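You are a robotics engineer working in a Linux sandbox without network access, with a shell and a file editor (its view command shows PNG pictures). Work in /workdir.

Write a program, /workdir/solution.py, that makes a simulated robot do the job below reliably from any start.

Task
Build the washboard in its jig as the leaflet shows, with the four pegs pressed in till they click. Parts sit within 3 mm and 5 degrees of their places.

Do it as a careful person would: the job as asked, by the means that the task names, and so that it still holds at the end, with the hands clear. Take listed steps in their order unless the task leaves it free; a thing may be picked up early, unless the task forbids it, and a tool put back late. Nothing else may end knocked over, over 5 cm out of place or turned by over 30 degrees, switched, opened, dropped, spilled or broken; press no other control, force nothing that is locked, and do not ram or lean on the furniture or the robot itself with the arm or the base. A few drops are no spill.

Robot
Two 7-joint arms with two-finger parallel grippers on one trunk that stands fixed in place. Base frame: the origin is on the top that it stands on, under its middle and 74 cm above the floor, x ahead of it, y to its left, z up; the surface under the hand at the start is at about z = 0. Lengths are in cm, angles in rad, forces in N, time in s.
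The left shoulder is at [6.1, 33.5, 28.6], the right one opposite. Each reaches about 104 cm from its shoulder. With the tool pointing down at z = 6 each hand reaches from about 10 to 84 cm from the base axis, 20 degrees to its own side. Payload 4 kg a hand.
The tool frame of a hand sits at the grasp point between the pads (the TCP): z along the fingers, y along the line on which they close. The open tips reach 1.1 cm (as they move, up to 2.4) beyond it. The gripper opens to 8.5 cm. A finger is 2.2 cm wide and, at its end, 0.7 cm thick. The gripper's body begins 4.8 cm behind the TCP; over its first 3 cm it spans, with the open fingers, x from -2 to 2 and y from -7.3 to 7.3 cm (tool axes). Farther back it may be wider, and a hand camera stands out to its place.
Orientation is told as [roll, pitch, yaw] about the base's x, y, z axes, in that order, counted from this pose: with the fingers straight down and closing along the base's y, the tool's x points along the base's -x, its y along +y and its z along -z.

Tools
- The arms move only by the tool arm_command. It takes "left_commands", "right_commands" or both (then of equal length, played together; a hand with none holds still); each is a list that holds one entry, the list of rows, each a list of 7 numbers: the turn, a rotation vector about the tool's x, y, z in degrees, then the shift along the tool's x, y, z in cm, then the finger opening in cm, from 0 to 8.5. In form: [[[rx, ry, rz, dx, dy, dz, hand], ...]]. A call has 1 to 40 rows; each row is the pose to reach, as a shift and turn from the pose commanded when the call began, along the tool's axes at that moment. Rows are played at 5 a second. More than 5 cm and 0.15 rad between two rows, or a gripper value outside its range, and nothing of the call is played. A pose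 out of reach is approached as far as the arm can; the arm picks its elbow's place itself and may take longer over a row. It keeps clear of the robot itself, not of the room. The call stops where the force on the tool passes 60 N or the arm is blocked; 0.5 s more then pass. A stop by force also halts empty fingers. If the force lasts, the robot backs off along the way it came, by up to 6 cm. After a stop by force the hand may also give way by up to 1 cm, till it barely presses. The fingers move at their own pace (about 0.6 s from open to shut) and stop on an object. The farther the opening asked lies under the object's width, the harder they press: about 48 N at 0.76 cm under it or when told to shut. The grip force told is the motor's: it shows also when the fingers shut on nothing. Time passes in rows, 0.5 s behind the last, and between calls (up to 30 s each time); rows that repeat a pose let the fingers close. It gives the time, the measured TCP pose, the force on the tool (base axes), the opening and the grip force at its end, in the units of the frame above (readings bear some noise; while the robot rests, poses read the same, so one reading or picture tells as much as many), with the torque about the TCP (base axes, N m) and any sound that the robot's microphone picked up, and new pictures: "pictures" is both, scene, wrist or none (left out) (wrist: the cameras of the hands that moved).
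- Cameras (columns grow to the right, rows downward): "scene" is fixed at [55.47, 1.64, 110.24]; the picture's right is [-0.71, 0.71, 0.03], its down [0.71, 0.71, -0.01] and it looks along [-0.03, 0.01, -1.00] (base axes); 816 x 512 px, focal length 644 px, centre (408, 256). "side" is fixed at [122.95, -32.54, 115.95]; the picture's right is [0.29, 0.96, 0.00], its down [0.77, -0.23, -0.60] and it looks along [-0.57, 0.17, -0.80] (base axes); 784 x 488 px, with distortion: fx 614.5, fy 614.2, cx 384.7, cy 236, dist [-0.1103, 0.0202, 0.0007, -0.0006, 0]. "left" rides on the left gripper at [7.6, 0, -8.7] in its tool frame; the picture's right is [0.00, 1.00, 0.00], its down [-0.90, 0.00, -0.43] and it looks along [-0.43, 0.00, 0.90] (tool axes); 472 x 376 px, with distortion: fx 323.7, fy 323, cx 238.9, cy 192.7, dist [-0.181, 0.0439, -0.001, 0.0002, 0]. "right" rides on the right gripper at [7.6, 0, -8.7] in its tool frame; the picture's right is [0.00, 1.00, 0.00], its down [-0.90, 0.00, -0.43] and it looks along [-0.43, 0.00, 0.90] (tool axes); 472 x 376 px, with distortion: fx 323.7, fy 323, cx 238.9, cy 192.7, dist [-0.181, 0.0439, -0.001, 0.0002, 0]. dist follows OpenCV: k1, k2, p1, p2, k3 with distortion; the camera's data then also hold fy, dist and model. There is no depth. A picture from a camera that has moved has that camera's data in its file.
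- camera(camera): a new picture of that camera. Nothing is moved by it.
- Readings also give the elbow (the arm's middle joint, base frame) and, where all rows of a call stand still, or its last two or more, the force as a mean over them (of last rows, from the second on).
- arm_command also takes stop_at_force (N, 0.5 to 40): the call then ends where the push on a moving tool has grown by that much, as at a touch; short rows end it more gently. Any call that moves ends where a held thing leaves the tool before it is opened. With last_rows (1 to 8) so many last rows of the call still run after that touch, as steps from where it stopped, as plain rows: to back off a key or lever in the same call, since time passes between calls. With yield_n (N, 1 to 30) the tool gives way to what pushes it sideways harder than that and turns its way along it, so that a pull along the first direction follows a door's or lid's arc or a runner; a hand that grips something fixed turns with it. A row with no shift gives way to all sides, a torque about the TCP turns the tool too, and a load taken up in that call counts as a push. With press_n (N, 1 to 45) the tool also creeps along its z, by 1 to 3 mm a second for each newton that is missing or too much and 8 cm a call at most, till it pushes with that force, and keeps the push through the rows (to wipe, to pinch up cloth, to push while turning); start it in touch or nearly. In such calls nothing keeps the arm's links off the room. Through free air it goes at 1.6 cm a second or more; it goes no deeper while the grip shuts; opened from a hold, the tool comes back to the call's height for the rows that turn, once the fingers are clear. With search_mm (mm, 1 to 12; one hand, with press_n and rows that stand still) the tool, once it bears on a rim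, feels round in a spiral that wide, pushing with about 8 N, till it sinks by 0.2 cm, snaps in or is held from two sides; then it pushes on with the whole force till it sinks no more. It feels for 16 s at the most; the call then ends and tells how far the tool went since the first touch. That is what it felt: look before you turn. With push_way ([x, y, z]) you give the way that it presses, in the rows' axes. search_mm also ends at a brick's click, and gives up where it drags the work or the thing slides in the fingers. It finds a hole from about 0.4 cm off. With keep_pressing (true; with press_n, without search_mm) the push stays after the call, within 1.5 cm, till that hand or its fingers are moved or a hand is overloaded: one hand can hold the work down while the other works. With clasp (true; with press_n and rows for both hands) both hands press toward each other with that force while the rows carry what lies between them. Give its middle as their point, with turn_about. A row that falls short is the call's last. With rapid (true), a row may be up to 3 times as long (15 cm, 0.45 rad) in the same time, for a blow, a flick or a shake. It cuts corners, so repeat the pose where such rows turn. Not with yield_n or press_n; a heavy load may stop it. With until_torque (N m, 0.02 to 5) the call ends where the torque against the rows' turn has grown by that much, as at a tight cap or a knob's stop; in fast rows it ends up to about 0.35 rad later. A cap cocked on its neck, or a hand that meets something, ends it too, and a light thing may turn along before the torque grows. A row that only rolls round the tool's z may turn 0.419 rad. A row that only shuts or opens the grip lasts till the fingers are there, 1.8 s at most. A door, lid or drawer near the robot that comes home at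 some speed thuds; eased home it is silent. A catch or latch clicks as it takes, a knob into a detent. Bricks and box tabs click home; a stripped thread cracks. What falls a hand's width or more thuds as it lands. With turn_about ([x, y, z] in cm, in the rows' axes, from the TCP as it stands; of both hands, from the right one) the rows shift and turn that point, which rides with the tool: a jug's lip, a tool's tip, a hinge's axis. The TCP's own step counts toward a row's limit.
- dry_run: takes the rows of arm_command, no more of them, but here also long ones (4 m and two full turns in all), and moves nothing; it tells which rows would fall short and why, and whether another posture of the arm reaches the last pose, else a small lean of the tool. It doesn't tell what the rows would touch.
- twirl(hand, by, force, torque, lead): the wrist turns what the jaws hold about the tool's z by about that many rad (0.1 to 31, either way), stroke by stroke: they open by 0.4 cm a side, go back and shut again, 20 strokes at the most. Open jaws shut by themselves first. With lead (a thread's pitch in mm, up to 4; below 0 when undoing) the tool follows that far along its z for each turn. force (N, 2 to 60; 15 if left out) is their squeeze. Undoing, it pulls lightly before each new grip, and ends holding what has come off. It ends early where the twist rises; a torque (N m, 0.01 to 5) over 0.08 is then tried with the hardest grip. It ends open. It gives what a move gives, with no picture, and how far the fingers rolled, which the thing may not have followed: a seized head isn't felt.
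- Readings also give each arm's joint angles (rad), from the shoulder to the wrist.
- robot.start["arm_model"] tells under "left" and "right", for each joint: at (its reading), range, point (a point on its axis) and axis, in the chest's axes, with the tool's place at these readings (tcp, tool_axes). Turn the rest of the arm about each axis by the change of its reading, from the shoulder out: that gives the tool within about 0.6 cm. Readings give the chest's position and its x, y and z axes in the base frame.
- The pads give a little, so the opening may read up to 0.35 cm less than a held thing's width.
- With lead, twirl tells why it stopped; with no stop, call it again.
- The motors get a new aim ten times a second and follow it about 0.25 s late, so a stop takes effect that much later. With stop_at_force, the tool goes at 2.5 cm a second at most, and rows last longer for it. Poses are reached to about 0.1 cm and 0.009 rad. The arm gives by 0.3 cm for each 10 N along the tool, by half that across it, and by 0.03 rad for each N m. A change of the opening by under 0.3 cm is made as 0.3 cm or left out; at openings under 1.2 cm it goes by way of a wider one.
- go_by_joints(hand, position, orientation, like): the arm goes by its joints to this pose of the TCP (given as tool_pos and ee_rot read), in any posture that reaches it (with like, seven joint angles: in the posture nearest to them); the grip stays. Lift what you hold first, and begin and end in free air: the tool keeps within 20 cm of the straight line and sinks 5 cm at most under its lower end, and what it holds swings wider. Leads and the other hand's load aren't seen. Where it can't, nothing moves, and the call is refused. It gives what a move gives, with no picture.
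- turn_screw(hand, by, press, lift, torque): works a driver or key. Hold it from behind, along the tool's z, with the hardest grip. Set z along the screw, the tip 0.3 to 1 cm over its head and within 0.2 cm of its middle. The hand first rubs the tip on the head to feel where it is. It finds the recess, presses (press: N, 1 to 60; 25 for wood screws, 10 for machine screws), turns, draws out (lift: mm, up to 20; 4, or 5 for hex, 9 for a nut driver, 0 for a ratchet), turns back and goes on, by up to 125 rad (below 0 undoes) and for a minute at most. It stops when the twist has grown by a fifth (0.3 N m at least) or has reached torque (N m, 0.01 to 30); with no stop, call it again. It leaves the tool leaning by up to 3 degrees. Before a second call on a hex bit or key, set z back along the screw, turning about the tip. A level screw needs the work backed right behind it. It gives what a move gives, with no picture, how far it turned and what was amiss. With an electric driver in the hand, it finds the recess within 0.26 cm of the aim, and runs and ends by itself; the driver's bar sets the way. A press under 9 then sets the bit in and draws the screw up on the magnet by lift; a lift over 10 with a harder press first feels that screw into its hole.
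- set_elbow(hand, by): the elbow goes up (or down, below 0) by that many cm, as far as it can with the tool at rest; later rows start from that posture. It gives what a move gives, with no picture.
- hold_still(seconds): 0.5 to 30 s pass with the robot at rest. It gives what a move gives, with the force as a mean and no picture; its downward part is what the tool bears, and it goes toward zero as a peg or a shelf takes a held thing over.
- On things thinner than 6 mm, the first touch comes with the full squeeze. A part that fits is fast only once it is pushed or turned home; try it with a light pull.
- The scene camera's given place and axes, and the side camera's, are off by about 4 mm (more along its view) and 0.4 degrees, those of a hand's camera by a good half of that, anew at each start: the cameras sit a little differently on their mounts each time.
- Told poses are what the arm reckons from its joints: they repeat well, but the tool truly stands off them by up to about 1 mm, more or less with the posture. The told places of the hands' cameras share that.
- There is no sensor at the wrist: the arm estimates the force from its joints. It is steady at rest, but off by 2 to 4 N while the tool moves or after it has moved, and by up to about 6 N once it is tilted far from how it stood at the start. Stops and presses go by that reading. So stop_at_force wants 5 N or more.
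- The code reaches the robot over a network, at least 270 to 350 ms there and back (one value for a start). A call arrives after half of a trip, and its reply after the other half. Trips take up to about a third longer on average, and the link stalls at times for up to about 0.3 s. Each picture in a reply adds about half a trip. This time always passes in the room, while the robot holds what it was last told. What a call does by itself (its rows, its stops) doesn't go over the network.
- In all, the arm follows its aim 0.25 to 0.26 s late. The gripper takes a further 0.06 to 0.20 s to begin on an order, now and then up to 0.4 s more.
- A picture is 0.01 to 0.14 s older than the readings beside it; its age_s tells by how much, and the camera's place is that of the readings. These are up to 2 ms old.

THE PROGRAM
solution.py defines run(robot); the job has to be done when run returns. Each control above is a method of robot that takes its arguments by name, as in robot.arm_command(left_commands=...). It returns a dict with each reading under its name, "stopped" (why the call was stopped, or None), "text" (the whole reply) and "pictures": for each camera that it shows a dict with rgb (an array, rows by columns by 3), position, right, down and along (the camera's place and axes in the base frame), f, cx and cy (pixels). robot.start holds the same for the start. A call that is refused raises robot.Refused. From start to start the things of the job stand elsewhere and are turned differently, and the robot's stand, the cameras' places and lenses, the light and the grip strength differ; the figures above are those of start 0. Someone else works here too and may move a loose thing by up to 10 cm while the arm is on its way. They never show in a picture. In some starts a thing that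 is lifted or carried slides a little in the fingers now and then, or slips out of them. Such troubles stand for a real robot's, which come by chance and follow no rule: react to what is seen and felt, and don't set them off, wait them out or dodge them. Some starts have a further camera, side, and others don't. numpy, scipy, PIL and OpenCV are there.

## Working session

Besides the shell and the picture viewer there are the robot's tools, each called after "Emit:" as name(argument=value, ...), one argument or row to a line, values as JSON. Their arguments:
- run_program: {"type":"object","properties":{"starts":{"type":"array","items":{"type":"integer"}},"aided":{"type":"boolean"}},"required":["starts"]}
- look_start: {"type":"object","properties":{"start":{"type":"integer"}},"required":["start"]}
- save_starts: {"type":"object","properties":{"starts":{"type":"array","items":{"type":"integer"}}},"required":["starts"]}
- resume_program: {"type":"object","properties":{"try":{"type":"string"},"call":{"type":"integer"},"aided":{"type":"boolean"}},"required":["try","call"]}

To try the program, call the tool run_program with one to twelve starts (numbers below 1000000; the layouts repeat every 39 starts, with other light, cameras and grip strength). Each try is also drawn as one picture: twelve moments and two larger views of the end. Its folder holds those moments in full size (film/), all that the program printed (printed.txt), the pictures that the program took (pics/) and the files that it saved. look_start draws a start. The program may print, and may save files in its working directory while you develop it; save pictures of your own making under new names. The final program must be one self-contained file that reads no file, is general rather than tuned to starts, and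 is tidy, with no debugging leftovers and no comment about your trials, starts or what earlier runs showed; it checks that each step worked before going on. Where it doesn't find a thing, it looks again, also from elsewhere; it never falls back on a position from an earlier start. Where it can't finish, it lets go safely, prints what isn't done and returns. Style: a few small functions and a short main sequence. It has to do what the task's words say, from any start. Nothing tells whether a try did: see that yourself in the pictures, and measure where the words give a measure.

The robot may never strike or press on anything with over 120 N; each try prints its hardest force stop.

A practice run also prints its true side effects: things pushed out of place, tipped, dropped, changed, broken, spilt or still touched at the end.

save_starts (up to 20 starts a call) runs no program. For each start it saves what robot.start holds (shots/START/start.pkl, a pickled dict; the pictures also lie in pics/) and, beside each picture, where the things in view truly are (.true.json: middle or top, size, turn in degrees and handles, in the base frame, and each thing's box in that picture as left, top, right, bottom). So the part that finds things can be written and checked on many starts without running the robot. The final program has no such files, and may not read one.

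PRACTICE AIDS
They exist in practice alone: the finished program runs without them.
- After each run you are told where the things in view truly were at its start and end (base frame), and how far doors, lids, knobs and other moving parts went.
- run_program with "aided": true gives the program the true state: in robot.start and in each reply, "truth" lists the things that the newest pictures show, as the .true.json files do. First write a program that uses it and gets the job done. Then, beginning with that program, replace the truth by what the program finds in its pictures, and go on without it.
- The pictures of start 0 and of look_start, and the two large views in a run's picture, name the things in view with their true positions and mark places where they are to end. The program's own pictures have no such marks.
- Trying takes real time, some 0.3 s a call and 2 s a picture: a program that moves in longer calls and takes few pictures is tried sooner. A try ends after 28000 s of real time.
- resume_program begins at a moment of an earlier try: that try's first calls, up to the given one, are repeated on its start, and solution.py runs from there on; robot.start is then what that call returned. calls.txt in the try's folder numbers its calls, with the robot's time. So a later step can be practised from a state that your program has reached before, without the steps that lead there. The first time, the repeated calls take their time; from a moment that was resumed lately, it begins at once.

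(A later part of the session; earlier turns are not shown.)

Emit:
run_program(
  starts=[157,158,159,160,162,163,164,165,166,167,171,173],
)

```text
start 157: the program ran to its end; ended at 3739 s after 1611 calls; force stops 0; side effects: none; picture: runs/033_start157/film.png
truly, at the start (base frame, cm): washboard jig middle [46.0, -3.0, 1.0], turned 90.0 degrees; washboard leg middle [63.1, -2.3, 1.8], turned 85.0 degrees; washboard leg middle [56.6, -1.7, 1.8], turned 85.0 degrees; washboard rail middle [59.1, -36.2, 9.4], turned 90.0 degrees; washboard rail middle [52.7, -36.2, 9.4], turned 90.0 degrees; washboard rail middle [46.3, -36.2, 9.4], turned 90.0 degrees; washboard rail middle [39.9, -36.2, 9.4], turned 90.0 degrees; head board middle [52.2, 29.0, 7.3], turned 90.0 degrees; ribbed panel middle [44.0, 29.0, 7.3], turned 90.0 degrees; peg middle [59.1, -29.4, 2.2], turned 90.0 degrees; peg middle [52.7, -29.4, 2.2], turned 90.0 degrees; peg middle [36.4, -24.3, 1.0], turned 45.0 degrees; peg middle [39.9, -29.4, 2.2], turned 90.0 degrees; rail board middle [49.5, -33.0, 1.5], turned 90.0 degrees; washboard leaflet middle [20.2, 1.7, 13.3], turned 97.0 degrees; leg board middle [59.8, -2.0, 0.4], turned 85.0 degrees
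truly, at the end (base frame, cm): washboard jig middle [46.0, -3.0, 1.0], turned 90.0 degrees; washboard leg middle [71.8, -8.2, 1.0], turned 81.0 degrees; washboard leg middle [46.2, -2.9, 2.6], turned 89.0 degrees; washboard rail middle [54.1, -11.1, 2.3], turned 89.0 degrees; washboard rail middle [54.1, -18.3, 2.3], turned -92.0 degrees; washboard rail middle [54.1, -6.0, 2.3], turned -91.0 degrees; washboard rail middle [54.2, 7.5, 2.3], turned -91.0 degrees; head board middle [54.1, -14.7, 2.2], turned 89.0 degrees; ribbed panel middle [37.6, -6.9, 0.9], turned 99.0 degrees; peg middle [59.1, -29.4, 2.2], turned 90.0 degrees; peg middle [52.7, -29.4, 2.2], turned 90.0 degrees; peg middle [36.4, -24.3, 1.0], turned 45.0 degrees; peg middle [39.9, -29.4, 2.2], turned 90.0 degrees; rail board middle [49.5, -33.0, 1.5], turned 90.0 degrees; panel board middle [48.1, 29.0, 1.6], turned 90.0 degrees
the rail did not come up with the hand
the ribbed panel slipped out of the hand
the leg is not where it was
there is no leg that a hand can take to its place
there is no leg that a hand can take to its place
there is no leg that a hand can take to its place
there is no leg that a hand can take to its place
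there is no leg that a hand can take to its place
there is no leg that a hand can take to its place
there is no leg that a hand can take to its place
not in place: 2 x leg, 4 x rail, 1 x ribbed panel, 4 x peg

start 158: the program ran to its end; ended at 1652 s after 880 calls; force stops 0; side effects: none; picture: runs/033_start158/film.png
truly, at the start (base frame, cm): washboard jig middle [46.0, -3.0, 1.0], turned 90.0 degrees; washboard leg middle [66.2, -5.3, 1.8], turned -92.0 degrees; washboard leg middle [58.5, -1.3, 1.8], turned 93.0 degrees; washboard rail middle [59.1, -36.2, 9.4], turned 90.0 degrees; washboard rail middle [52.7, -36.2, 9.4], turned 90.0 degrees; washboard rail middle [46.3, -36.2, 9.4], turned 90.0 degrees; washboard rail middle [39.9, -36.2, 9.4], turned 90.0 degrees; head board middle [52.6, 29.4, 7.3], turned 87.0 degrees; ribbed panel middle [44.4, 29.8, 7.3], turned 87.0 degrees; peg middle [60.0, -31.7, 1.7], turned -130.0 degrees; peg middle [52.7, -29.4, 2.2], turned 90.0 degrees; peg middle [37.3, -23.5, 1.0], turned -27.0 degrees; peg middle [39.9, -29.4, 2.2], turned 90.0 degrees; rail board middle [49.5, -33.0, 1.5], turned 90.0 degrees; washboard leaflet middle [20.6, 1.0, 13.3], turned 97.0 degrees; leg board middle [61.7, -1.1, 0.4], turned 93.0 degrees
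truly, at the end (base frame, cm): washboard jig middle [46.0, -3.0, 1.0], turned 90.0 degrees; washboard leg middle [46.1, -2.9, 17.0], turned 90.0 degrees; washboard leg middle [46.1, -2.9, 2.0], turned 90.0 degrees; washboard rail middle [46.0, -18.1, 9.5], turned -90.0 degrees; washboard rail middle [46.1, -10.9, 9.5], turned -90.0 degrees; washboard rail middle [46.1, -6.0, 9.5], turned 90.0 degrees; washboard rail middle [46.1, 7.6, 9.5], turned -90.0 degrees; head board middle [46.1, -14.5, 9.5], turned 89.0 degrees; ribbed panel middle [46.2, 0.8, 9.5], turned -90.0 degrees; peg middle [46.1, -5.9, 18.0], turned 70.0 degrees; peg middle [46.1, -10.9, 18.0], turned -78.0 degrees; peg middle [46.2, 7.5, 18.0], turned 124.0 degrees; peg middle [46.0, -18.1, 18.0], turned 126.0 degrees; rail board middle [49.6, -33.1, 1.5], turned 90.0 degrees; panel board middle [48.5, 29.6, 1.6], turned 87.0 degrees
the rail did not come up with the hand
the rail slipped out of the hand
the washboard is built

start 159: the program ran to its end; ended at 1522 s after 802 calls; force stops 0; side effects: none; picture: runs/033_start159/film.png
truly, at the start (base frame, cm): washboard jig middle [41.0, 2.0, 1.0], turned 90.0 degrees; washboard leg middle [60.3, 5.4, 1.8], turned -83.0 degrees; washboard leg middle [52.8, 0.8, 1.8], turned 94.0 degrees; washboard rail middle [54.1, -31.2, 9.4], turned 90.0 degrees; washboard rail middle [47.7, -31.2, 9.4], turned 90.0 degrees; washboard rail middle [41.3, -31.2, 9.4], turned 90.0 degrees; washboard rail middle [34.9, -31.2, 9.4], turned 90.0 degrees; head board middle [47.0, 34.4, 7.3], turned 88.0 degrees; ribbed panel middle [38.8, 34.7, 7.3], turned 88.0 degrees; peg middle [52.4, -27.3, 1.8], turned -173.0 degrees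; peg middle [48.5, -36.0, 1.0], turned 117.0 degrees; peg middle [31.8, -19.9, 1.0], turned -1.0 degrees; peg middle [34.9, -24.4, 2.2], turned 90.0 degrees; rail board middle [44.5, -28.0, 1.5], turned 90.0 degrees; leg board middle [56.1, 1.0, 0.4], turned 94.0 degrees; washboard leaflet middle [15.9, -3.7, 13.3], turned 89.0 degrees
truly, at the end (base frame, cm): washboard jig middle [41.0, 2.0, 1.0], turned 90.0 degrees; washboard leg middle [41.1, 2.1, 17.0], turned 90.0 degrees; washboard leg middle [41.1, 2.1, 2.0], turned 90.0 degrees; washboard rail middle [41.1, -13.1, 9.5], turned -90.0 degrees; washboard rail middle [41.1, -5.9, 9.5], turned -90.0 degrees; washboard rail middle [41.1, -0.9, 9.5], turned -90.0 degrees; washboard rail middle [41.1, 12.6, 9.5], turned -90.0 degrees; head board middle [41.1, -9.5, 9.5], turned 90.0 degrees; ribbed panel middle [41.2, 5.8, 9.5], turned -90.0 degrees; peg middle [41.1, 12.7, 18.0], turned -149.0 degrees; peg middle [41.1, -5.9, 18.0], turned 2.0 degrees; peg middle [41.1, -0.9, 18.0], turned 96.0 degrees; peg middle [41.1, -13.1, 18.0], turned -148.0 degrees; panel board middle [42.9, 34.5, 1.6], turned 88.0 degrees; rail board middle [44.5, -27.7, 1.5], turned 91.0 degrees
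the fingers missed the peg
the washboard is built

start 160: the program ran to its end; ended at 1482 s after 747 calls; force stops 0; side effects: none; picture: runs/033_start160/film.png
truly, at the start (base frame, cm): washboard jig middle [46.0, -3.0, 1.0], turned 90.0 degrees; washboard leg middle [66.3, -3.0, 1.8], turned 89.0 degrees; washboard leg middle [59.7, -2.9, 1.8], turned 89.0 degrees; washboard rail middle [59.1, -36.2, 9.4], turned 90.0 degrees; washboard rail middle [52.7, -36.2, 9.4], turned 90.0 degrees; washboard rail middle [46.3, -36.2, 9.4], turned 90.0 degrees; washboard rail middle [39.9, -36.2, 9.4], turned 90.0 degrees; head board middle [52.2, 29.0, 7.3], turned 90.0 degrees; ribbed panel middle [44.0, 29.0, 7.3], turned 90.0 degrees; peg middle [59.1, -29.4, 2.2], turned 90.0 degrees; peg middle [53.4, -40.1, 1.0], turned -117.0 degrees; peg middle [35.7, -33.8, 1.0], turned -179.0 degrees; peg middle [39.9, -29.4, 2.2], turned 90.0 degrees; rail board middle [49.5, -33.0, 1.5], turned 90.0 degrees; washboard leaflet middle [21.4, 3.5, 13.3], turned 92.0 degrees; leg board middle [63.0, -3.0, 0.4], turned 89.0 degrees
truly, at the end (base frame, cm): washboard jig middle [46.0, -3.0, 1.0], turned 90.0 degrees; washboard leg middle [45.9, -2.9, 2.0], turned 90.0 degrees; washboard leg middle [45.9, -2.9, 17.0], turned 90.0 degrees; washboard rail middle [45.9, -10.9, 9.5], turned 90.0 degrees; washboard rail middle [45.9, -18.1, 9.5], turned 90.0 degrees; washboard rail middle [45.9, -6.0, 9.5], turned -90.0 degrees; washboard rail middle [45.9, 7.5, 9.5], turned -90.0 degrees; head board middle [45.9, -14.5, 9.5], turned -90.0 degrees; ribbed panel middle [45.9, 0.7, 9.5], turned 90.0 degrees; peg middle [45.9, -10.9, 18.0], turned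 119.0 degrees; peg middle [45.9, -6.0, 18.0], turned -151.0 degrees; peg middle [45.9, 7.5, 18.0], turned 12.0 degrees; peg middle [45.9, -18.1, 18.0], turned -74.0 degrees; rail board middle [49.4, -32.9, 1.5], turned 90.0 degrees; panel board middle [48.0, 29.0, 1.6], turned 90.0 degrees
the peg has moved
the washboard is built

start 162: the program ran to its end; ended at 1091 s after 601 calls; force stops 0; side effects: none; picture: runs/033_start162/film.png
truly, at the start (base frame, cm): washboard jig middle [45.2, -1.9, 1.0], turned 96.0 degrees; washboard leg middle [66.1, -2.9, 1.8], turned 94.0 degrees; washboard leg middle [59.5, -3.4, 1.8], turned 94.0 degrees; washboard rail middle [59.1, -36.2, 9.4], turned 90.0 degrees; washboard rail middle [52.7, -36.2, 9.4], turned 90.0 degrees; washboard rail middle [46.3, -36.2, 9.4], turned 90.0 degrees; washboard rail middle [39.9, -36.2, 9.4], turned 90.0 degrees; head board middle [51.9, 28.7, 7.3], turned 84.0 degrees; ribbed panel middle [43.7, 29.6, 7.3], turned 84.0 degrees; peg middle [59.1, -29.4, 2.2], turned 90.0 degrees; peg middle [52.7, -29.4, 2.2], turned 90.0 degrees; peg middle [46.3, -29.4, 2.2], turned 90.0 degrees; peg middle [39.9, -29.4, 2.2], turned 90.0 degrees; rail board middle [49.5, -33.0, 1.5], turned 90.0 degrees; washboard leaflet middle [21.6, 3.9, 13.3], turned 79.0 degrees; leg board middle [62.8, -3.1, 0.4], turned 94.0 degrees
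truly, at the end (base frame, cm): washboard jig middle [45.2, -1.9, 1.0], turned 96.0 degrees; washboard leg middle [45.2, -1.8, 17.0], turned 96.0 degrees; washboard leg middle [45.2, -1.8, 2.0], turned 96.0 degrees; washboard rail middle [46.1, -9.7, 9.5], turned 96.0 degrees; washboard rail middle [46.8, -16.9, 9.5], turned -84.0 degrees; washboard rail middle [45.5, -4.7, 9.5], turned -84.0 degrees; washboard rail middle [44.1, 8.7, 9.5], turned -84.0 degrees; head board middle [46.5, -13.3, 9.5], turned -84.0 degrees; ribbed panel middle [44.9, 2.1, 9.5], turned 96.0 degrees; peg middle [44.1, 8.7, 18.0], turned -103.0 degrees; peg middle [46.1, -9.8, 18.0], turned 49.0 degrees; peg middle [46.9, -16.9, 18.0], turned -131.0 degrees; peg middle [45.5, -4.7, 18.0], turned 178.0 degrees; rail board middle [49.6, -33.0, 1.5], turned 90.0 degrees; panel board middle [47.7, 29.2, 1.6], turned 84.0 degrees
the washboard is built

start 163: the program ran to its end; ended at 1355 s after 704 calls; force stops 0; side effects: none; picture: runs/033_start163/film.png
truly, at the start (base frame, cm): washboard jig middle [46.0, -3.0, 1.0], turned 90.0 degrees; washboard leg middle [67.0, 0.0, 1.7], turned 86.0 degrees; washboard leg middle [57.1, -2.7, 1.8], turned 94.0 degrees; washboard rail middle [59.1, -37.8, 9.4], turned 88.0 degrees; washboard rail middle [52.7, -37.6, 9.4], turned 88.0 degrees; washboard rail middle [46.3, -37.4, 9.4], turned 88.0 degrees; washboard rail middle [39.9, -37.2, 9.4], turned 88.0 degrees; head board middle [52.2, 29.0, 7.3], turned 90.0 degrees; ribbed panel middle [44.0, 29.0, 7.3], turned 90.0 degrees; peg middle [57.1, -30.6, 1.8], turned -117.0 degrees; peg middle [62.9, -39.2, 1.0], turned -162.0 degrees; peg middle [36.5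, -23.7, 1.0], turned -90.0 degrees; peg middle [40.1, -30.4, 2.2], turned 88.0 degrees; rail board middle [49.6, -34.3, 1.5], turned 88.0 degrees; washboard leaflet middle [19.3, -4.4, 13.3], turned 94.0 degrees; leg board middle [60.4, -2.5, 0.4], turned 94.0 degrees
truly, at the end (base frame, cm): washboard jig middle [46.0, -3.0, 1.0], turned 90.0 degrees; washboard leg middle [45.9, -2.9, 17.0], turned 90.0 degrees; washboard leg middle [45.9, -2.9, 2.0], turned 90.0 degrees; washboard rail middle [46.0, -10.9, 9.5], turned 90.0 degrees; washboard rail middle [45.9, -18.1, 9.5], turned -90.0 degrees; washboard rail middle [45.9, -5.9, 9.5], turned 90.0 degrees; washboard rail middle [45.9, 7.7, 9.5], turned -90.0 degrees; head board middle [45.9, -14.4, 9.5], turned -90.0 degrees; ribbed panel middle [45.9, 1.0, 9.5], turned 90.0 degrees; peg middle [45.9, -5.9, 18.0], turned 168.0 degrees; peg middle [45.9, 7.7, 18.0], turned 170.0 degrees; peg middle [46.0, -10.9, 18.0], turned 153.0 degrees; peg middle [45.9, -18.1, 18.0], turned 162.0 degrees; rail board middle [49.6, -34.3, 1.5], turned 88.0 degrees; panel board middle [47.9, 29.0, 1.6], turned 90.0 degrees
the ribbed panel did not come up with the hand
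the washboard is built

start 164: the program ran to its end; ended at 1277 s after 651 calls; force stops 0; side effects: none; picture: runs/033_start164/film.png
truly, at the start (base frame, cm): washboard jig middle [41.7, -5.0, 1.0], turned 135.0 degrees; washboard leg middle [54.2, 7.7, 1.8], turned 128.0 degrees; washboard leg middle [49.0, 3.6, 1.8], turned 128.0 degrees; washboard rail middle [74.9, -19.6, 9.4], turned 135.0 degrees; washboard rail middle [70.4, -24.1, 9.4], turned 135.0 degrees; washboard rail middle [65.8, -28.6, 9.4], turned 135.0 degrees; washboard rail middle [61.3, -33.1, 9.4], turned 135.0 degrees; head board middle [23.6, 22.4, 7.3], turned 136.0 degrees; ribbed panel middle [17.8, 16.5, 7.3], turned 136.0 degrees; peg middle [67.2, -16.3, 1.8], turned 45.0 degrees; peg middle [68.3, -9.0, 0.9], turned 121.0 degrees; peg middle [60.8, -21.2, 1.8], turned 147.0 degrees; peg middle [56.5, -28.3, 2.2], turned 135.0 degrees; washboard leaflet middle [23.7, -18.5, 13.3], turned 140.0 degrees; rail board middle [65.8, -24.1, 1.5], turned 135.0 degrees; leg board middle [51.6, 5.6, 0.4], turned 128.0 degrees
truly, at the end (base frame, cm): washboard jig middle [41.7, -5.0, 1.0], turned 135.0 degrees; washboard leg middle [41.7, -5.0, 2.0], turned 135.0 degrees; washboard leg middle [41.7, -5.0, 17.0], turned 135.0 degrees; washboard rail middle [34.2, 2.4, 9.5], turned 136.0 degrees; washboard rail middle [43.8, -7.2, 9.5], turned -45.0 degrees; washboard rail middle [47.4, -10.7, 9.5], turned 135.0 degrees; washboard rail middle [52.4, -15.8, 9.5], turned 135.0 degrees; head board middle [49.8, -13.3, 9.5], turned -45.0 degrees; ribbed panel middle [39.0, -2.4, 9.5], turned 135.0 degrees; peg middle [34.2, 2.4, 18.0], turned -38.0 degrees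; peg middle [43.8, -7.2, 18.0], turned 165.0 degrees; peg middle [47.4, -10.7, 18.0], turned -24.0 degrees; peg middle [52.4, -15.8, 18.0], turned 32.0 degrees; washboard leaflet middle [23.7, -18.5, 13.3], turned 140.0 degrees
the washboard is built

start 165: the program ran to its end; ended at 1191 s after 636 calls; force stops 0; side effects: none; picture: runs/033_start165/film.png
truly, at the start (base frame, cm): washboard jig middle [41.7, -5.0, 1.0], turned 135.0 degrees; washboard leg middle [53.2, 8.6, 1.8], turned 133.0 degrees; washboard leg middle [48.4, 4.1, 1.8], turned 133.0 degrees; washboard rail middle [74.5, -19.2, 9.4], turned 135.0 degrees; washboard rail middle [69.9, -23.7, 9.4], turned 135.0 degrees; washboard rail middle [65.4, -28.2, 9.4], turned 135.0 degrees; washboard rail middle [60.9, -32.7, 9.4], turned 135.0 degrees; head board middle [23.5, 22.1, 7.3], turned 135.0 degrees; ribbed panel middle [17.7, 16.3, 7.3], turned 135.0 degrees; peg middle [69.6, -14.4, 2.2], turned 135.0 degrees; peg middle [68.1, -10.0, 1.0], turned 17.0 degrees; peg middle [64.7, -36.6, 1.0], turned -154.0 degrees; peg middle [56.1, -27.9, 2.2], turned 135.0 degrees; washboard leaflet middle [29.3, -23.9, 13.3], turned 133.0 degrees; leg board middle [50.8, 6.4, 0.4], turned 133.0 degrees; rail board middle [65.4, -23.7, 1.5], turned 135.0 degrees
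truly, at the end (base frame, cm): washboard jig middle [41.7, -5.0, 1.0], turned 135.0 degrees; washboard leg middle [41.8, -5.0, 2.0], turned 135.0 degrees; washboard leg middle [41.9, -5.0, 17.0], turned 135.0 degrees; washboard rail middle [34.5, 2.5, 9.5], turned 135.0 degrees; washboard rail middle [44.0, -7.1, 9.5], turned -45.0 degrees; washboard rail middle [52.6, -15.7, 9.5], turned 135.0 degrees; washboard rail middle [47.6, -10.6, 9.5], turned 135.0 degrees; head board middle [50.1, -13.2, 9.5], turned 135.0 degrees; ribbed panel middle [39.3, -2.3, 9.5], turned -45.0 degrees; peg middle [52.6, -15.7, 18.0], turned 37.0 degrees; peg middle [44.0, -7.1, 18.0], turned 76.0 degrees; peg middle [34.5, 2.5, 18.0], turned -174.0 degrees; peg middle [47.6, -10.6, 18.0], turned 56.0 degrees; washboard leaflet middle [29.3, -23.9, 13.3], turned 133.0 degrees
the washboard is built

start 166: the program ran to its end; ended at 1194 s after 622 calls; force stops 0; side effects: none; picture: runs/033_start166/film.png
truly, at the start (base frame, cm): washboard jig middle [41.0, 2.0, 1.0], turned 90.0 degrees; washboard leg middle [59.5, 2.4, 1.8], turned 92.0 degrees; washboard leg middle [52.9, 2.2, 1.8], turned 92.0 degrees; washboard rail middle [54.1, -31.2, 9.4], turned 90.0 degrees; washboard rail middle [47.7, -31.2, 9.4], turned 90.0 degrees; washboard rail middle [41.3, -31.2, 9.4], turned 90.0 degrees; washboard rail middle [34.9, -31.2, 9.4], turned 90.0 degrees; head board middle [47.2, 34.0, 7.3], turned 90.0 degrees; ribbed panel middle [39.0, 34.0, 7.3], turned 90.0 degrees; peg middle [54.1, -24.4, 2.2], turned 90.0 degrees; peg middle [58.0, -40.8, 1.0], turned 116.0 degrees; peg middle [45.4, -36.1, 1.0], turned -122.0 degrees; peg middle [34.9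, -24.4, 2.2], turned 90.0 degrees; leg board middle [56.2, 2.3, 0.4], turned 92.0 degrees; rail board middle [44.5, -28.0, 1.5], turned 90.0 degrees; washboard leaflet middle [15.9, -0.7, 13.3], turned 90.0 degrees
truly, at the end (base frame, cm): washboard jig middle [41.0, 2.0, 1.0], turned 90.0 degrees; washboard leg middle [41.0, 2.1, 2.0], turned 90.0 degrees; washboard leg middle [41.0, 2.1, 17.0], turned 90.0 degrees; washboard rail middle [41.0, -13.1, 9.5], turned 90.0 degrees; washboard rail middle [41.1, -5.9, 9.5], turned 90.0 degrees; washboard rail middle [41.0, -0.9, 9.5], turned -90.0 degrees; washboard rail middle [41.0, 12.7, 9.5], turned -90.0 degrees; head board middle [41.1, -9.5, 9.5], turned 90.0 degrees; ribbed panel middle [40.9, 6.0, 9.5], turned 90.0 degrees; peg middle [41.0, -13.1, 18.0], turned 84.0 degrees; peg middle [41.0, 12.7, 18.0], turned -72.0 degrees; peg middle [41.0, -0.9, 18.0], turned 118.0 degrees; peg middle [41.1, -5.9, 18.0], turned -89.0 degrees; panel board middle [43.0, 34.0, 1.6], turned 90.0 degrees; rail board middle [44.5, -28.0, 1.5], turned 90.0 degrees
the washboard is built

start 167: the program ran to its end; ended at 1351 s after 704 calls; force stops 0; side effects: none; picture: runs/033_start167/film.png
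truly, at the start (base frame, cm): washboard jig middle [45.1, -4.6, 1.0], turned -101.0 degrees; washboard leg middle [65.8, -3.3, 1.8], turned 85.0 degrees; washboard leg middle [59.2, -2.7, 1.8], turned 85.0 degrees; washboard rail middle [59.1, -36.2, 9.4], turned 90.0 degrees; washboard rail middle [52.7, -36.2, 9.4], turned 90.0 degrees; washboard rail middle [46.3, -36.2, 9.4], turned 90.0 degrees; washboard rail middle [39.9, -36.2, 9.4], turned 90.0 degrees; head board middle [52.2, 29.0, 7.3], turned 96.0 degrees; ribbed panel middle [44.1, 28.2, 7.3], turned 96.0 degrees; peg middle [56.7, -29.6, 1.8], turned -178.0 degrees; peg middle [56.9, -44.0, 1.0], turned 40.0 degrees; peg middle [35.4, -29.3, 1.0], turned 35.0 degrees; peg middle [39.9, -29.4, 2.2], turned 90.0 degrees; rail board middle [49.5, -33.0, 1.5], turned 90.0 degrees; washboard leaflet middle [20.7, -2.6, 13.3], turned 98.0 degrees; leg board middle [62.5, -3.0, 0.4], turned 85.0 degrees
truly, at the end (base frame, cm): washboard jig middle [45.1, -4.6, 1.0], turned -101.0 degrees; washboard leg middle [45.2, -4.5, 17.0], turned -101.0 degrees; washboard leg middle [45.2, -4.5, 2.0], turned -101.0 degrees; washboard rail middle [46.7, 3.4, 9.5], turned -100.0 degrees; washboard rail middle [47.9, 10.5, 9.5], turned -101.0 degrees; washboard rail middle [45.7, -1.5, 9.5], turned 79.0 degrees; washboard rail middle [43.3, -14.8, 9.5], turned -100.0 degrees; head board middle [47.2, 7.0, 9.5], turned 80.0 degrees; ribbed panel middle [44.4, -8.1, 9.5], turned 79.0 degrees; peg middle [43.3, -14.8, 18.0], turned -126.0 degrees; peg middle [46.7, 3.4, 18.0], turned -31.0 degrees; peg middle [45.7, -1.5, 18.0], turned 150.0 degrees; peg middle [47.9, 10.5, 18.0], turned -74.0 degrees; rail board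 middle [49.5, -33.0, 1.5], turned 90.0 degrees; panel board middle [48.1, 28.6, 1.6], turned 96.0 degrees
the fingers missed the peg
the washboard is built

start 171: the program ran to its end; ended at 1236 s after 649 calls; force stops 0; side effects: none; picture: runs/033_start171/film.png
truly, at the start (base frame, cm): washboard jig middle [46.0, -3.0, 1.0], turned 90.0 degrees; washboard leg middle [64.3, -0.5, 1.8], turned 92.0 degrees; washboard leg middle [57.8, -0.7, 1.8], turned 92.0 degrees; washboard rail middle [59.1, -36.2, 9.4], turned 90.0 degrees; washboard rail middle [52.7, -36.2, 9.4], turned 90.0 degrees; washboard rail middle [46.3, -36.2, 9.4], turned 90.0 degrees; washboard rail middle [39.9, -36.2, 9.4], turned 90.0 degrees; head board middle [51.8, 28.6, 7.3], turned 82.0 degrees; ribbed panel middle [43.7, 29.7, 7.3], turned 82.0 degrees; peg middle [60.8, -31.6, 1.7], turned -82.0 degrees; peg middle [52.5, -39.9, 1.0], turned -133.0 degrees; peg middle [35.4, -35.1, 1.0], turned -49.0 degrees; peg middle [39.9, -29.4, 2.2], turned 90.0 degrees; leg board middle [61.1, -0.6, 0.4], turned 92.0 degrees; rail board middle [49.5, -33.0, 1.5], turned 90.0 degrees; washboard leaflet middle [19.5, -3.0, 13.3], turned 90.0 degrees
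truly, at the end (base frame, cm): washboard jig middle [46.0, -3.0, 1.0], turned 90.0 degrees; washboard leg middle [46.0, -3.1, 2.0], turned 90.0 degrees; washboard leg middle [45.9, -3.1, 17.0], turned 90.0 degrees; washboard rail middle [46.0, -18.3, 9.5], turned 91.0 degrees; washboard rail middle [45.9, -11.1, 9.5], turned -90.0 degrees; washboard rail middle [45.9, -6.1, 9.5], turned -90.0 degrees; washboard rail middle [45.9, 7.5, 9.5], turned -90.0 degrees; head board middle [46.0, -14.7, 9.5], turned 91.0 degrees; ribbed panel middle [45.9, 0.7, 9.5], turned 90.0 degrees; peg middle [45.9, 7.5, 18.0], turned -48.0 degrees; peg middle [45.9, -11.1, 18.0], turned 131.0 degrees; peg middle [45.9, -6.1, 18.0], turned 90.0 degrees; peg middle [46.0, -18.3, 18.0], turned -63.0 degrees; rail board middle [49.5, -33.0, 1.5], turned 90.0 degrees; panel board middle [47.5, 29.1, 1.6], turned 82.0 degrees
the washboard is built

start 173: the program ran to its end; ended at 1789 s after 905 calls; force stops 0; side effects: none; picture: runs/033_start173/film.png
truly, at the start (base frame, cm): washboard jig middle [46.0, -3.0, 1.0], turned 90.0 degrees; washboard leg middle [65.3, -4.2, 1.8], turned 87.0 degrees; washboard leg middle [58.7, -3.8, 1.8], turned 87.0 degrees; washboard rail middle [59.1, -36.2, 9.4], turned 90.0 degrees; washboard rail middle [52.7, -36.2, 9.4], turned 90.0 degrees; washboard rail middle [46.3, -36.2, 9.4], turned 90.0 degrees; washboard rail middle [39.9, -36.2, 9.4], turned 90.0 degrees; head board middle [52.2, 29.0, 7.3], turned 90.0 degrees; ribbed panel middle [44.0, 29.0, 7.3], turned 90.0 degrees; peg middle [61.0, -31.8, 1.8], turned 105.0 degrees; peg middle [54.1, -25.4, 1.2], turned 101.0 degrees; peg middle [44.7,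 -41.1, 1.0], turned 76.0 degrees; peg middle [39.9, -29.4, 2.2], turned 90.0 degrees; washboard leaflet middle [22.0, 3.4, 13.3], turned 89.0 degrees; rail board middle [49.5, -33.0, 1.5], turned 90.0 degrees; leg board middle [62.0, -4.0, 0.4], turned 87.0 degrees
truly, at the end (base frame, cm): washboard jig middle [46.0, -3.0, 1.0], turned 90.0 degrees; washboard leg middle [46.1, -3.1, 17.0], turned 90.0 degrees; washboard leg middle [46.1, -3.1, 2.0], turned 90.0 degrees; washboard rail middle [46.1, -11.1, 9.5], turned 90.0 degrees; washboard rail middle [46.1, -18.3, 9.5], turned -90.0 degrees; washboard rail middle [46.1, -6.1, 9.5], turned -90.0 degrees; washboard rail middle [46.1, 7.4, 9.5], turned -91.0 degrees; head board middle [46.1, -14.7, 9.5], turned 89.0 degrees; ribbed panel middle [46.2, 0.7, 9.5], turned 90.0 degrees; peg middle [46.1, -6.1, 18.0], turned 10.0 degrees; peg middle [46.1, -11.1, 18.0], turned 46.0 degrees; peg middle [46.1, -18.3, 18.0], turned 45.0 degrees; peg middle [46.1, 7.5, 18.0], turned -34.0 degrees; rail board middle [49.5, -33.0, 1.5], turned 90.0 degrees; panel board middle [48.1, 29.0, 1.6], turned 90.0 degrees
the peg slipped out of the hand
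the peg is not where it was
the peg slipped out of the hand
the washboard is built
```

```bash
cd /workdir && grep -n "^the\|^there\|^not\|PICK" runs/033_start157/log.txt | cut -c1-200 | head -30; n=$(grep -n "PICK ribbed" runs/033_start157/log.txt | head -1 | cut -d: -f1); sed -n "$((n-3)),$((n+48))p" runs/033_start157/log.txt | cut -c1-330
```

```text
56:    PICK leg left slant 0 w4.4 [56.60 -1.68 1.82 | 0.0 0.2 85.2] [56.61 -1.68 3.48 | lean -0.1 0.2 yaw 85.2]
99:    PICK rail right slant 0 w3.6 [52.76 -36.10 9.40 | 0.0 -0.0 90.2] [52.76 -36.10 14.54 | lean 0.0 -0.0 yaw 90.2]
111:the rail did not come up with the hand
160:    PICK rail right slant 0 w3.6 [52.74 -36.01 9.49 | -0.1 -0.1 90.2] [52.73 -36.01 14.62 | lean 0.0 -0.1 yaw -89.8]
206:    PICK rail right slant 0 w3.6 [59.17 -36.07 9.40 | 0.1 -0.1 90.1] [59.17 -36.07 14.53 | lean 0.1 -0.0 yaw 90.1]
241:    PICK rail right slant 0 w3.6 [46.36 -36.09 9.40 | -0.0 0.0 89.9] [46.35 -36.09 14.53 | lean -0.0 -0.0 yaw 89.9]
290:    PICK rail right slant 0 w3.6 [39.98 -36.11 9.40 | -0.0 0.0 90.2] [39.98 -36.11 14.54 | lean -0.0 -0.0 yaw 90.2]
337:    PICK head board left slant 0 w1.8 [52.26 29.04 7.24 | 1.7 1.5 89.9] [52.45 29.03 12.67 | lean 0.1 2.0 yaw 90.0]
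383:    PICK ribbed panel left slant 0 w1.8 [44.07 29.07 7.26 | -0.1 -0.1 90.1] [44.06 29.07 12.69 | lean -0.0 -0.1 yaw 90.1]
396:the ribbed panel slipped out of the hand
596:the leg is not where it was
770:there is no leg that a hand can take to its place
924:there is no leg that a hand can take to its place
1072:there is no leg that a hand can take to its place
1228:there is no leg that a hand can take to its place
1370:there is no leg that a hand can take to its place
1520:there is no leg that a hand can take to its place
1671:there is no leg that a hand can take to its place
1677:not in place: 2 x leg, 4 x rail, 1 x ribbed panel, 4 x peg
  t593 l n21 [40.16 29.09 21.75 | lean -0.1 0.2 yaw 90.1] err[-0.05 -0.14 -0.07|-0.2 0.1 0.1] F[0.0, 0.2, 1.6] T[-0.13, 0.06, -0.06] gap 6.51/0 q3=-0.2 q7=1.4  
  t596 l n7 [48.07 28.99 21.76 | lean -0.1 0.2 yaw 90.1] err[0.07 -0.05 -0.08|-0.2 0.1 0.1] F[-1.3, -0.7, 1.4] T[-0.07, -0.19, -0.08] gap 6.51/0 q3=-0.1 q7=1.4  
    fit#79 ribbed panel BEST views [106, 107] sup 0.87 -> [44.07 29.07 7.26 | -0.1 -0.1 90.1] delta [0.02 -0.04 0.01 | -0.0 0.0 -0.1]
    PICK ribbed panel left slant 0 w1.8 [44.07 29.07 7.26 | -0.1 -0.1 90.1] [44.06 29.07 12.69 | lean -0.0 -0.1 yaw 90.1]
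  t598 l n3 [48.05 28.99 21.77 | lean -0.1 0.2 yaw 90.1] err[0.04 -0.01 -0.06|-0.1 0.1 0.1] F[-1.4, -0.7, 1.5] T[-0.09, -0.21, -0.08] gap 1.84/0 q3=-0.1 q7=1.4  
  t600 l n5 [44.08 29.09 19.69 | lean 0.4 -0.2 yaw 90.1] err[-0.02 -0.02 0.00|0.1 -0.4 -0.0] F[0.9, -0.7, 1.7] T[0.05, 0.14, 0.02] gap 1.84/0 q3=-0.1 q7=1.4  
    fit#80 ribbed panel  views [108] sup 0.92 -> [44.04 29.10 7.26 | -0.1 -0.1 90.0] delta [-0.02 0.03 0.00 | -0.0 0.0 -0.2]
  t605 l n18 [44.08 29.07 12.68 | lean -0.1 -0.1 yaw 90.1] err[0.03 -0.04 0.01|-0.0 0.1 -0.1] F[-0.1, -0.9, 4.0] T[0.08, -0.06, -0.07] gap 1.84/0 q3=-0.1 q7=1.4 {'stop_at_force': 10} 
  t606 l n3 [44.07 29.07 12.68 | lean -0.1 -0.0 yaw 90.1] err[0.03 -0.03 0.01|-0.1 0.1 -0.1] F[-0.4, -0.8, 4.3] T[0.14, -0.04, -0.06] gap 0.59/40 q3=-0.1 q7=1.4  
    fit#81 ribbed panel INHAND  views [109] sup 0.66 -> [44.12 29.11 7.23 | -0.0 0.1 89.9] delta [-0.05 -0.01 0.00 | 0.2 0.0 -0.1]
  t610 l n9 [44.17 29.11 16.73 | lean -0.1 -0.1 yaw 90.1] err[-0.01 -0.13 -0.04|-0.0 0.1 -0.1] F[0.1, -0.4, -0.1] T[-0.11, -0.02, -0.21] gap 0.59/40 q3=-0.1 q7=1.4 {'stop_at_force': 30} 
    fit#82 ribbed panel INHAND  views [110] sup 0.43 -> [44.22 29.10 11.30 | -0.3 0.2 90.0] delta [-0.03 0.01 0.02 | -0.1 0.2 0.1]
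  t614 l n17 [42.04 11.65 32.74 | lean -0.1 -0.1 yaw 90.1] err[0.01 -0.00 0.00|-0.1 0.2 0.1] F[-0.6, -1.6, -0.3] T[0.13, 0.05, -0.09] gap 0.59/40 q3=-0.3 q7=1.0  
  t617 l n7 [50.05 11.74 32.73 | lean 0.4 -0.2 yaw 90.1] err[-0.05 -0.01 0.01|0.1 -0.3 0.1] F[-1.6, 0.5, 1.7] T[-0.18, -0.22, -0.18] gap 0.59/41 q3=-0.3 q7=1.0  
  t620 l n9 [50.12 -1.89 32.77 | lean -0.1 -0.0 yaw 90.2] err[0.04 -0.05 -0.03|-0.1 0.2 -0.1] F[-1.0, 0.1, 0.2] T[-0.16, -0.11, -0.05] gap 0.59/40 q3=-0.3 q7=0.8  
  t622 l n7 [42.04 -1.88 32.76 | lean -0.1 -0.2 yaw 90.2] err[0.01 0.03 -0.02|0.1 0.2 -0.0] F[1.0, 0.8, 2.1] T[-0.09, 0.19, -0.09] gap 0.00/30 q3=-0.3 q7=0.7  heard: thud | stopped in row 6 (left hand): the held thing left the tool; the commanded pose is now the measured one
the ribbed panel slipped out of the hand
  t624 l n3 [42.08 -1.88 32.76 | lean -0.1 -0.1 yaw 90.2] err[0.00 -0.04 0.00|-0.1 0.0 0.0] F[1.3, 0.7, 2.3] T[-0.1, 0.23, -0.09] gap 1.19/0 q3=-0.3 q7=0.7  
  t625 l n1 [42.08 -1.88 32.76 | lean -0.1 -0.1 yaw 90.2] err[0.00 -0.04 0.00|-0.1 0.0 0.0] F[1.2, 0.7, 2.2] T[-0.1, 0.21, -0.09] gap 1.19/0 q3=-0.3 q7=0.7  
  t628 l n10 [41.99 8.72 40.04 | lean -0.1 -0.2 yaw 140.8] err[-0.03 0.03 -0.04|-0.0 0.1 -0.2] F[0.3, -1.3, 2.5] T[0.19, -0.01, -0.1] gap 1.19/0 q3=-0.1 q7=0.1  
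  t630 l n8 [42.00 20.85 40.06 | lean -0.3 -0.3 yaw -161.6] err[-0.01 -0.01 -0.06|-0.3 0.1 -0.3] F[-0.4, -1.3, 2.0] T[0.12, -0.06, -0.11] gap 1.19/0 q3=0.1 q7=-0.6  
  t632 l n8 [42.02 32.98 40.05 | lean -0.2 -0.1 yaw -104.1] err[0.01 0.01 -0.05|-0.1 -0.2 -0.2] F[-1.0, -2.1, 0.7] T[0.16, -0.27, -0.14] gap 1.19/0 q3=0.3 q7=-1.3  
  t634 l n4 [42.01 35.99 40.06 | lean -0.1 -0.1 yaw -90.2] err[-0.01 0.01 -0.06|-0.1 -0.1 0.2] F[-0.6, 0.3, 2.2] T[-0.08, -0.21, -0.01] gap 1.19/0 q3=0.3 q7=-1.4  
  t635 set_elbow left q3=0.34 [42.01, 35.98, 40.05] [10.69, 32.6, 70.39] None left hand out of reach, approached as far as the arm can: row 1
== checkpoint 370 ['rail']
#### survey
  t637 l n4 [42.01 35.98 40.05 | lean -0.1 -0.1 yaw -90.1] err[-0.02 0.01 -0.05|-0.1 -0.1 0.1] F[-1.0, -0.1, 0.9] T[-0.1, -0.25, -0.06] gap 8.48/0 q3=0.3 q7=-1.4  
  t640 l n10 [55.52 31.53 40.01 | lean 0.0 -14.4 yaw -140.5] err[0.03 -0.02 0.01|0.1 -0.0 -0.1] F[-1.4, -1.5, 0.5] T[-0.08, -0.09, -0.03] gap 8.48/0 q3=0.2 q7=-0.7  
  t643 l n10 [66.01 28.07 35.94 | lean 0.4 -25.9 yaw -179.7] err[-0.02 -0.07 0.06|0.3 0.1 -0.2] F[-2.5, 0.0, 1.0] T[-0.13, -0.29, 0.11] gap 8.48/0 q3=0.1 q7=-0.1  
  t646 l n11 [62.00 10.04 35.95 | lean -0.1 -17.1 yaw -179.8] err[-0.01 -0.04 0.05|-0.1 -0.1 -0.2] F[-0.8, -0.9, 1.5] T[0.09, -0.02, 0.1] gap 8.48/0 q3=0.1 q7=-0.4  
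  t650 l n10 [52.97 8.97 38.05 | lean -0.0 -7.4 yaw 123.8] err[-0.09 -0.03 -0.05|-0.1 -0.0 0.2] F[-0.1, -0.8, 1.0] T[0.03, -0.12, -0.13] gap 8.48/0 q3=-0.1 q7=0.4  
  t652 l n9 [45.99 8.00 37.99 | lean 0.1 -0.0 yaw 80.0] err[0.00 0.01 0.01|0.0 -0.1 0.2] F[-1.3, -0.2, 1.9] T[-0.04, -0.17, -0.05] gap 8.48/0 q3=-0.3 q7=1.1  
  t655 l n9 [36.87 14.91 40.08 | lean -0.0 0.2 yaw 137.2] err[-0.03 -0.05 -0.08|-0.2 -0.1 -0.0] F[-0.7, 1.5, 2.4] T[-0.25, -0.1, -0.16] gap 8.48/0 q3=-0.2 q7=0.2  
  t658 l n8 [30.00 20.06 40.03 | lean 0.1 -0.1 yaw -179.9] err[0.00 -0.06 -0.03|0.1 0.1 -0.1] F[-0.7, -1.1, 1.0] T[0.05, -0.22, -0.05] gap 8.48/0 q3=-0.1 q7=-0.5  
  t661 l n9 [37.46 29.91 40.09 | lean -0.2 0.4 yaw -124.7] err[0.09 0.03 -0.08|0.2 -0.4 0.1] F[-1.7, -0.2, 1.0] T[-0.15, -0.27, -0.05] gap 8.48/0 q3=0.0 q7=-1.1  
  t663 l n7 [42.06 36.02 40.03 | lean 0.0 -0.1 yaw -89.9] err[0.02 0.06 -0.03|-0.1 0.0 -0.1] F[2.1, -1.0, 2.6] T[0.0, 0.2, -0.08] gap 8.48/0 q3=0.2 q7=-1.5  
  t665 r n4 [42.00 -35.99 40.04 | lean 0.1 0.1 yaw 90.0] err[-0.01 0.00 -0.04|-0.1 -0.1 -0.1] F[0.1, 1.5, -0.4] T[-0.25, 0.18, -0.1] gap 8.48/0 q3=0.5 q7=-1.4  
  t668 r n10 [55.52 -31.47 39.97 | lean -0.2 -14.5 yaw 140.8] err[-0.01 -0.03 0.05|-0.1 0.2 -0.2] F[1.1, 0.7, 1.5] T[-0.18, 0.32, -0.34] gap 8.48/0 q3=0.3 q7=-0.6  
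  t669 set_elbow right q3=0.34 [55.48, -31.49, 40.01] [16.18, -30.7, 69.3] None right hand out of reach, approached as far as the arm can: row 1
  t672 r n10 [65.97 -27.99 35.96 | lean -0.1 -25.9 yaw -179.9] err[-0.04 -0.01 0.02|-0.1 0.1 -0.1] F[1.3, 0.8, 2.1] T[-0.25, 0.45, -0.06] gap 8.48/0 q3=0.2 q7=-0.0  
  t676 r n11 [61.94 -9.98 36.02 | lean 0.0 -17.3 yaw 179.7] err[-0.05 -0.02 -0.04|0.0 0.1 0.3] F[-0.5, 0.4, 1.9] T[-0.14, 0.23, -0.3] gap 8.48/0 q3=0.2 q7=-0.4  
  t679 r n10 [52.97 -8.92 38.05 | lean 0.0 -7.5 yaw -123.9] err[-0.05 0.02 -0.05|0.1 -0.0 -0.1] F[1.2, -0.4, 1.9] T[-0.02, 0.42, -0.17] gap 8.48/0 q3=-0.1 q7=0.5  
  t682 r n9 [46.00 -8.06 38.07 | lean -0.0 0.2 yaw -80.1] err[-0.06 -0.01 -0.07|0.2 -0.0 -0.1] F[1.3, 0.6, 0.5] T[-0.26, 0.19, -0.12] gap 8.48/0 q3=-0.2 q7=1.1  
  t684 r n9 [36.88 -14.87 40.01 | lean 0.1 0.1 yaw -137.3] err[0.02 0.02 -0.01|0.1 0.0 0.1] F[2.1, 0.0, 0.2] T[-0.15, 0.46, -0.19] gap 8.48/0 q3=-0.1 q7=0.2  
  t687 r n8 [30.07 -20.04 40.05 | lean -0.1 -0.1 yaw -180.0] err[0.07 0.04 -0.05|-0.1 0.1 -0.0] F[1.0, -0.2, 2.2] T[-0.14, 0.27, -0.14] gap 8.48/0 q3=-0.0 q7=-0.5  
    fit#83 jig  views [114, 115, 116, 117, 118, 119, 120, 121, 122, 123] sup 0.40 -> [46.01 -3.02 0.00 | -0.0 0.0 90.0] delta [-0.02 -0.01 0.00 | -0.0 -0.0 -0.0]
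    fit#84 leg  views [114, 115, 116, 117, 118, 119, 120, 121, 122, 123] sup 0.78 -> [63.29 -2.20 1.79 | -2.3 -2.2 85.4] delta [-0.00 -0.04 -0.01 | 0.7 0.0 0.3]
    fit#85 leg  views [114, 115, 116, 117, 118, 119, 120, 121, 122, 123] sup 0.33 -> [45.85 -2.60 2.00 | -0.0 0.0 89.8] delta [0.29 0.24 -0.00 | -0.0 0.0 -0.3]
  t693 r n22 [53.14 2.19 23.92 | lean 0.1 0.1 yaw -180.0] err[-0.06 -0.03 0.05|0.1 -0.1 -0.0] F[0.7, 0.5, 0.8] T[-0.17, 0.43, -0.08] gap 8.48/0 q3=-0.1 q7=-0.7  
  t696 r n6 [53.13 -2.78 24.04 | lean 0.1 0.1 yaw -180.0] err[-0.07 -0.06 -0.07|0.1 -0.1 -0.0] F[0.1, -0.9, 0.6] T[-0.18, 0.29, -0.01] gap 8.48/0 q3=-0.1 q7=-0.6  
  t698 r n6 [53.20 -7.85 23.99 | lean 0.1 0.1 yaw -180.0] err[-0.00 0.01 -0.02|0.1 -0.1 -0.0] F[1.0, -0.2, 0.7] T[-0.02, 0.34, -0.06] gap 8.48/0 q3=-0.1 q7=-0.5  
    fit#86 leg  views [124, 125, 126] sup 0.28 -> [46.11 -2.88 2.00 | -0.0 0.0 91.2] delta [0.01 -0.01 -0.00 | 0.0 -0.0 1.1]
```

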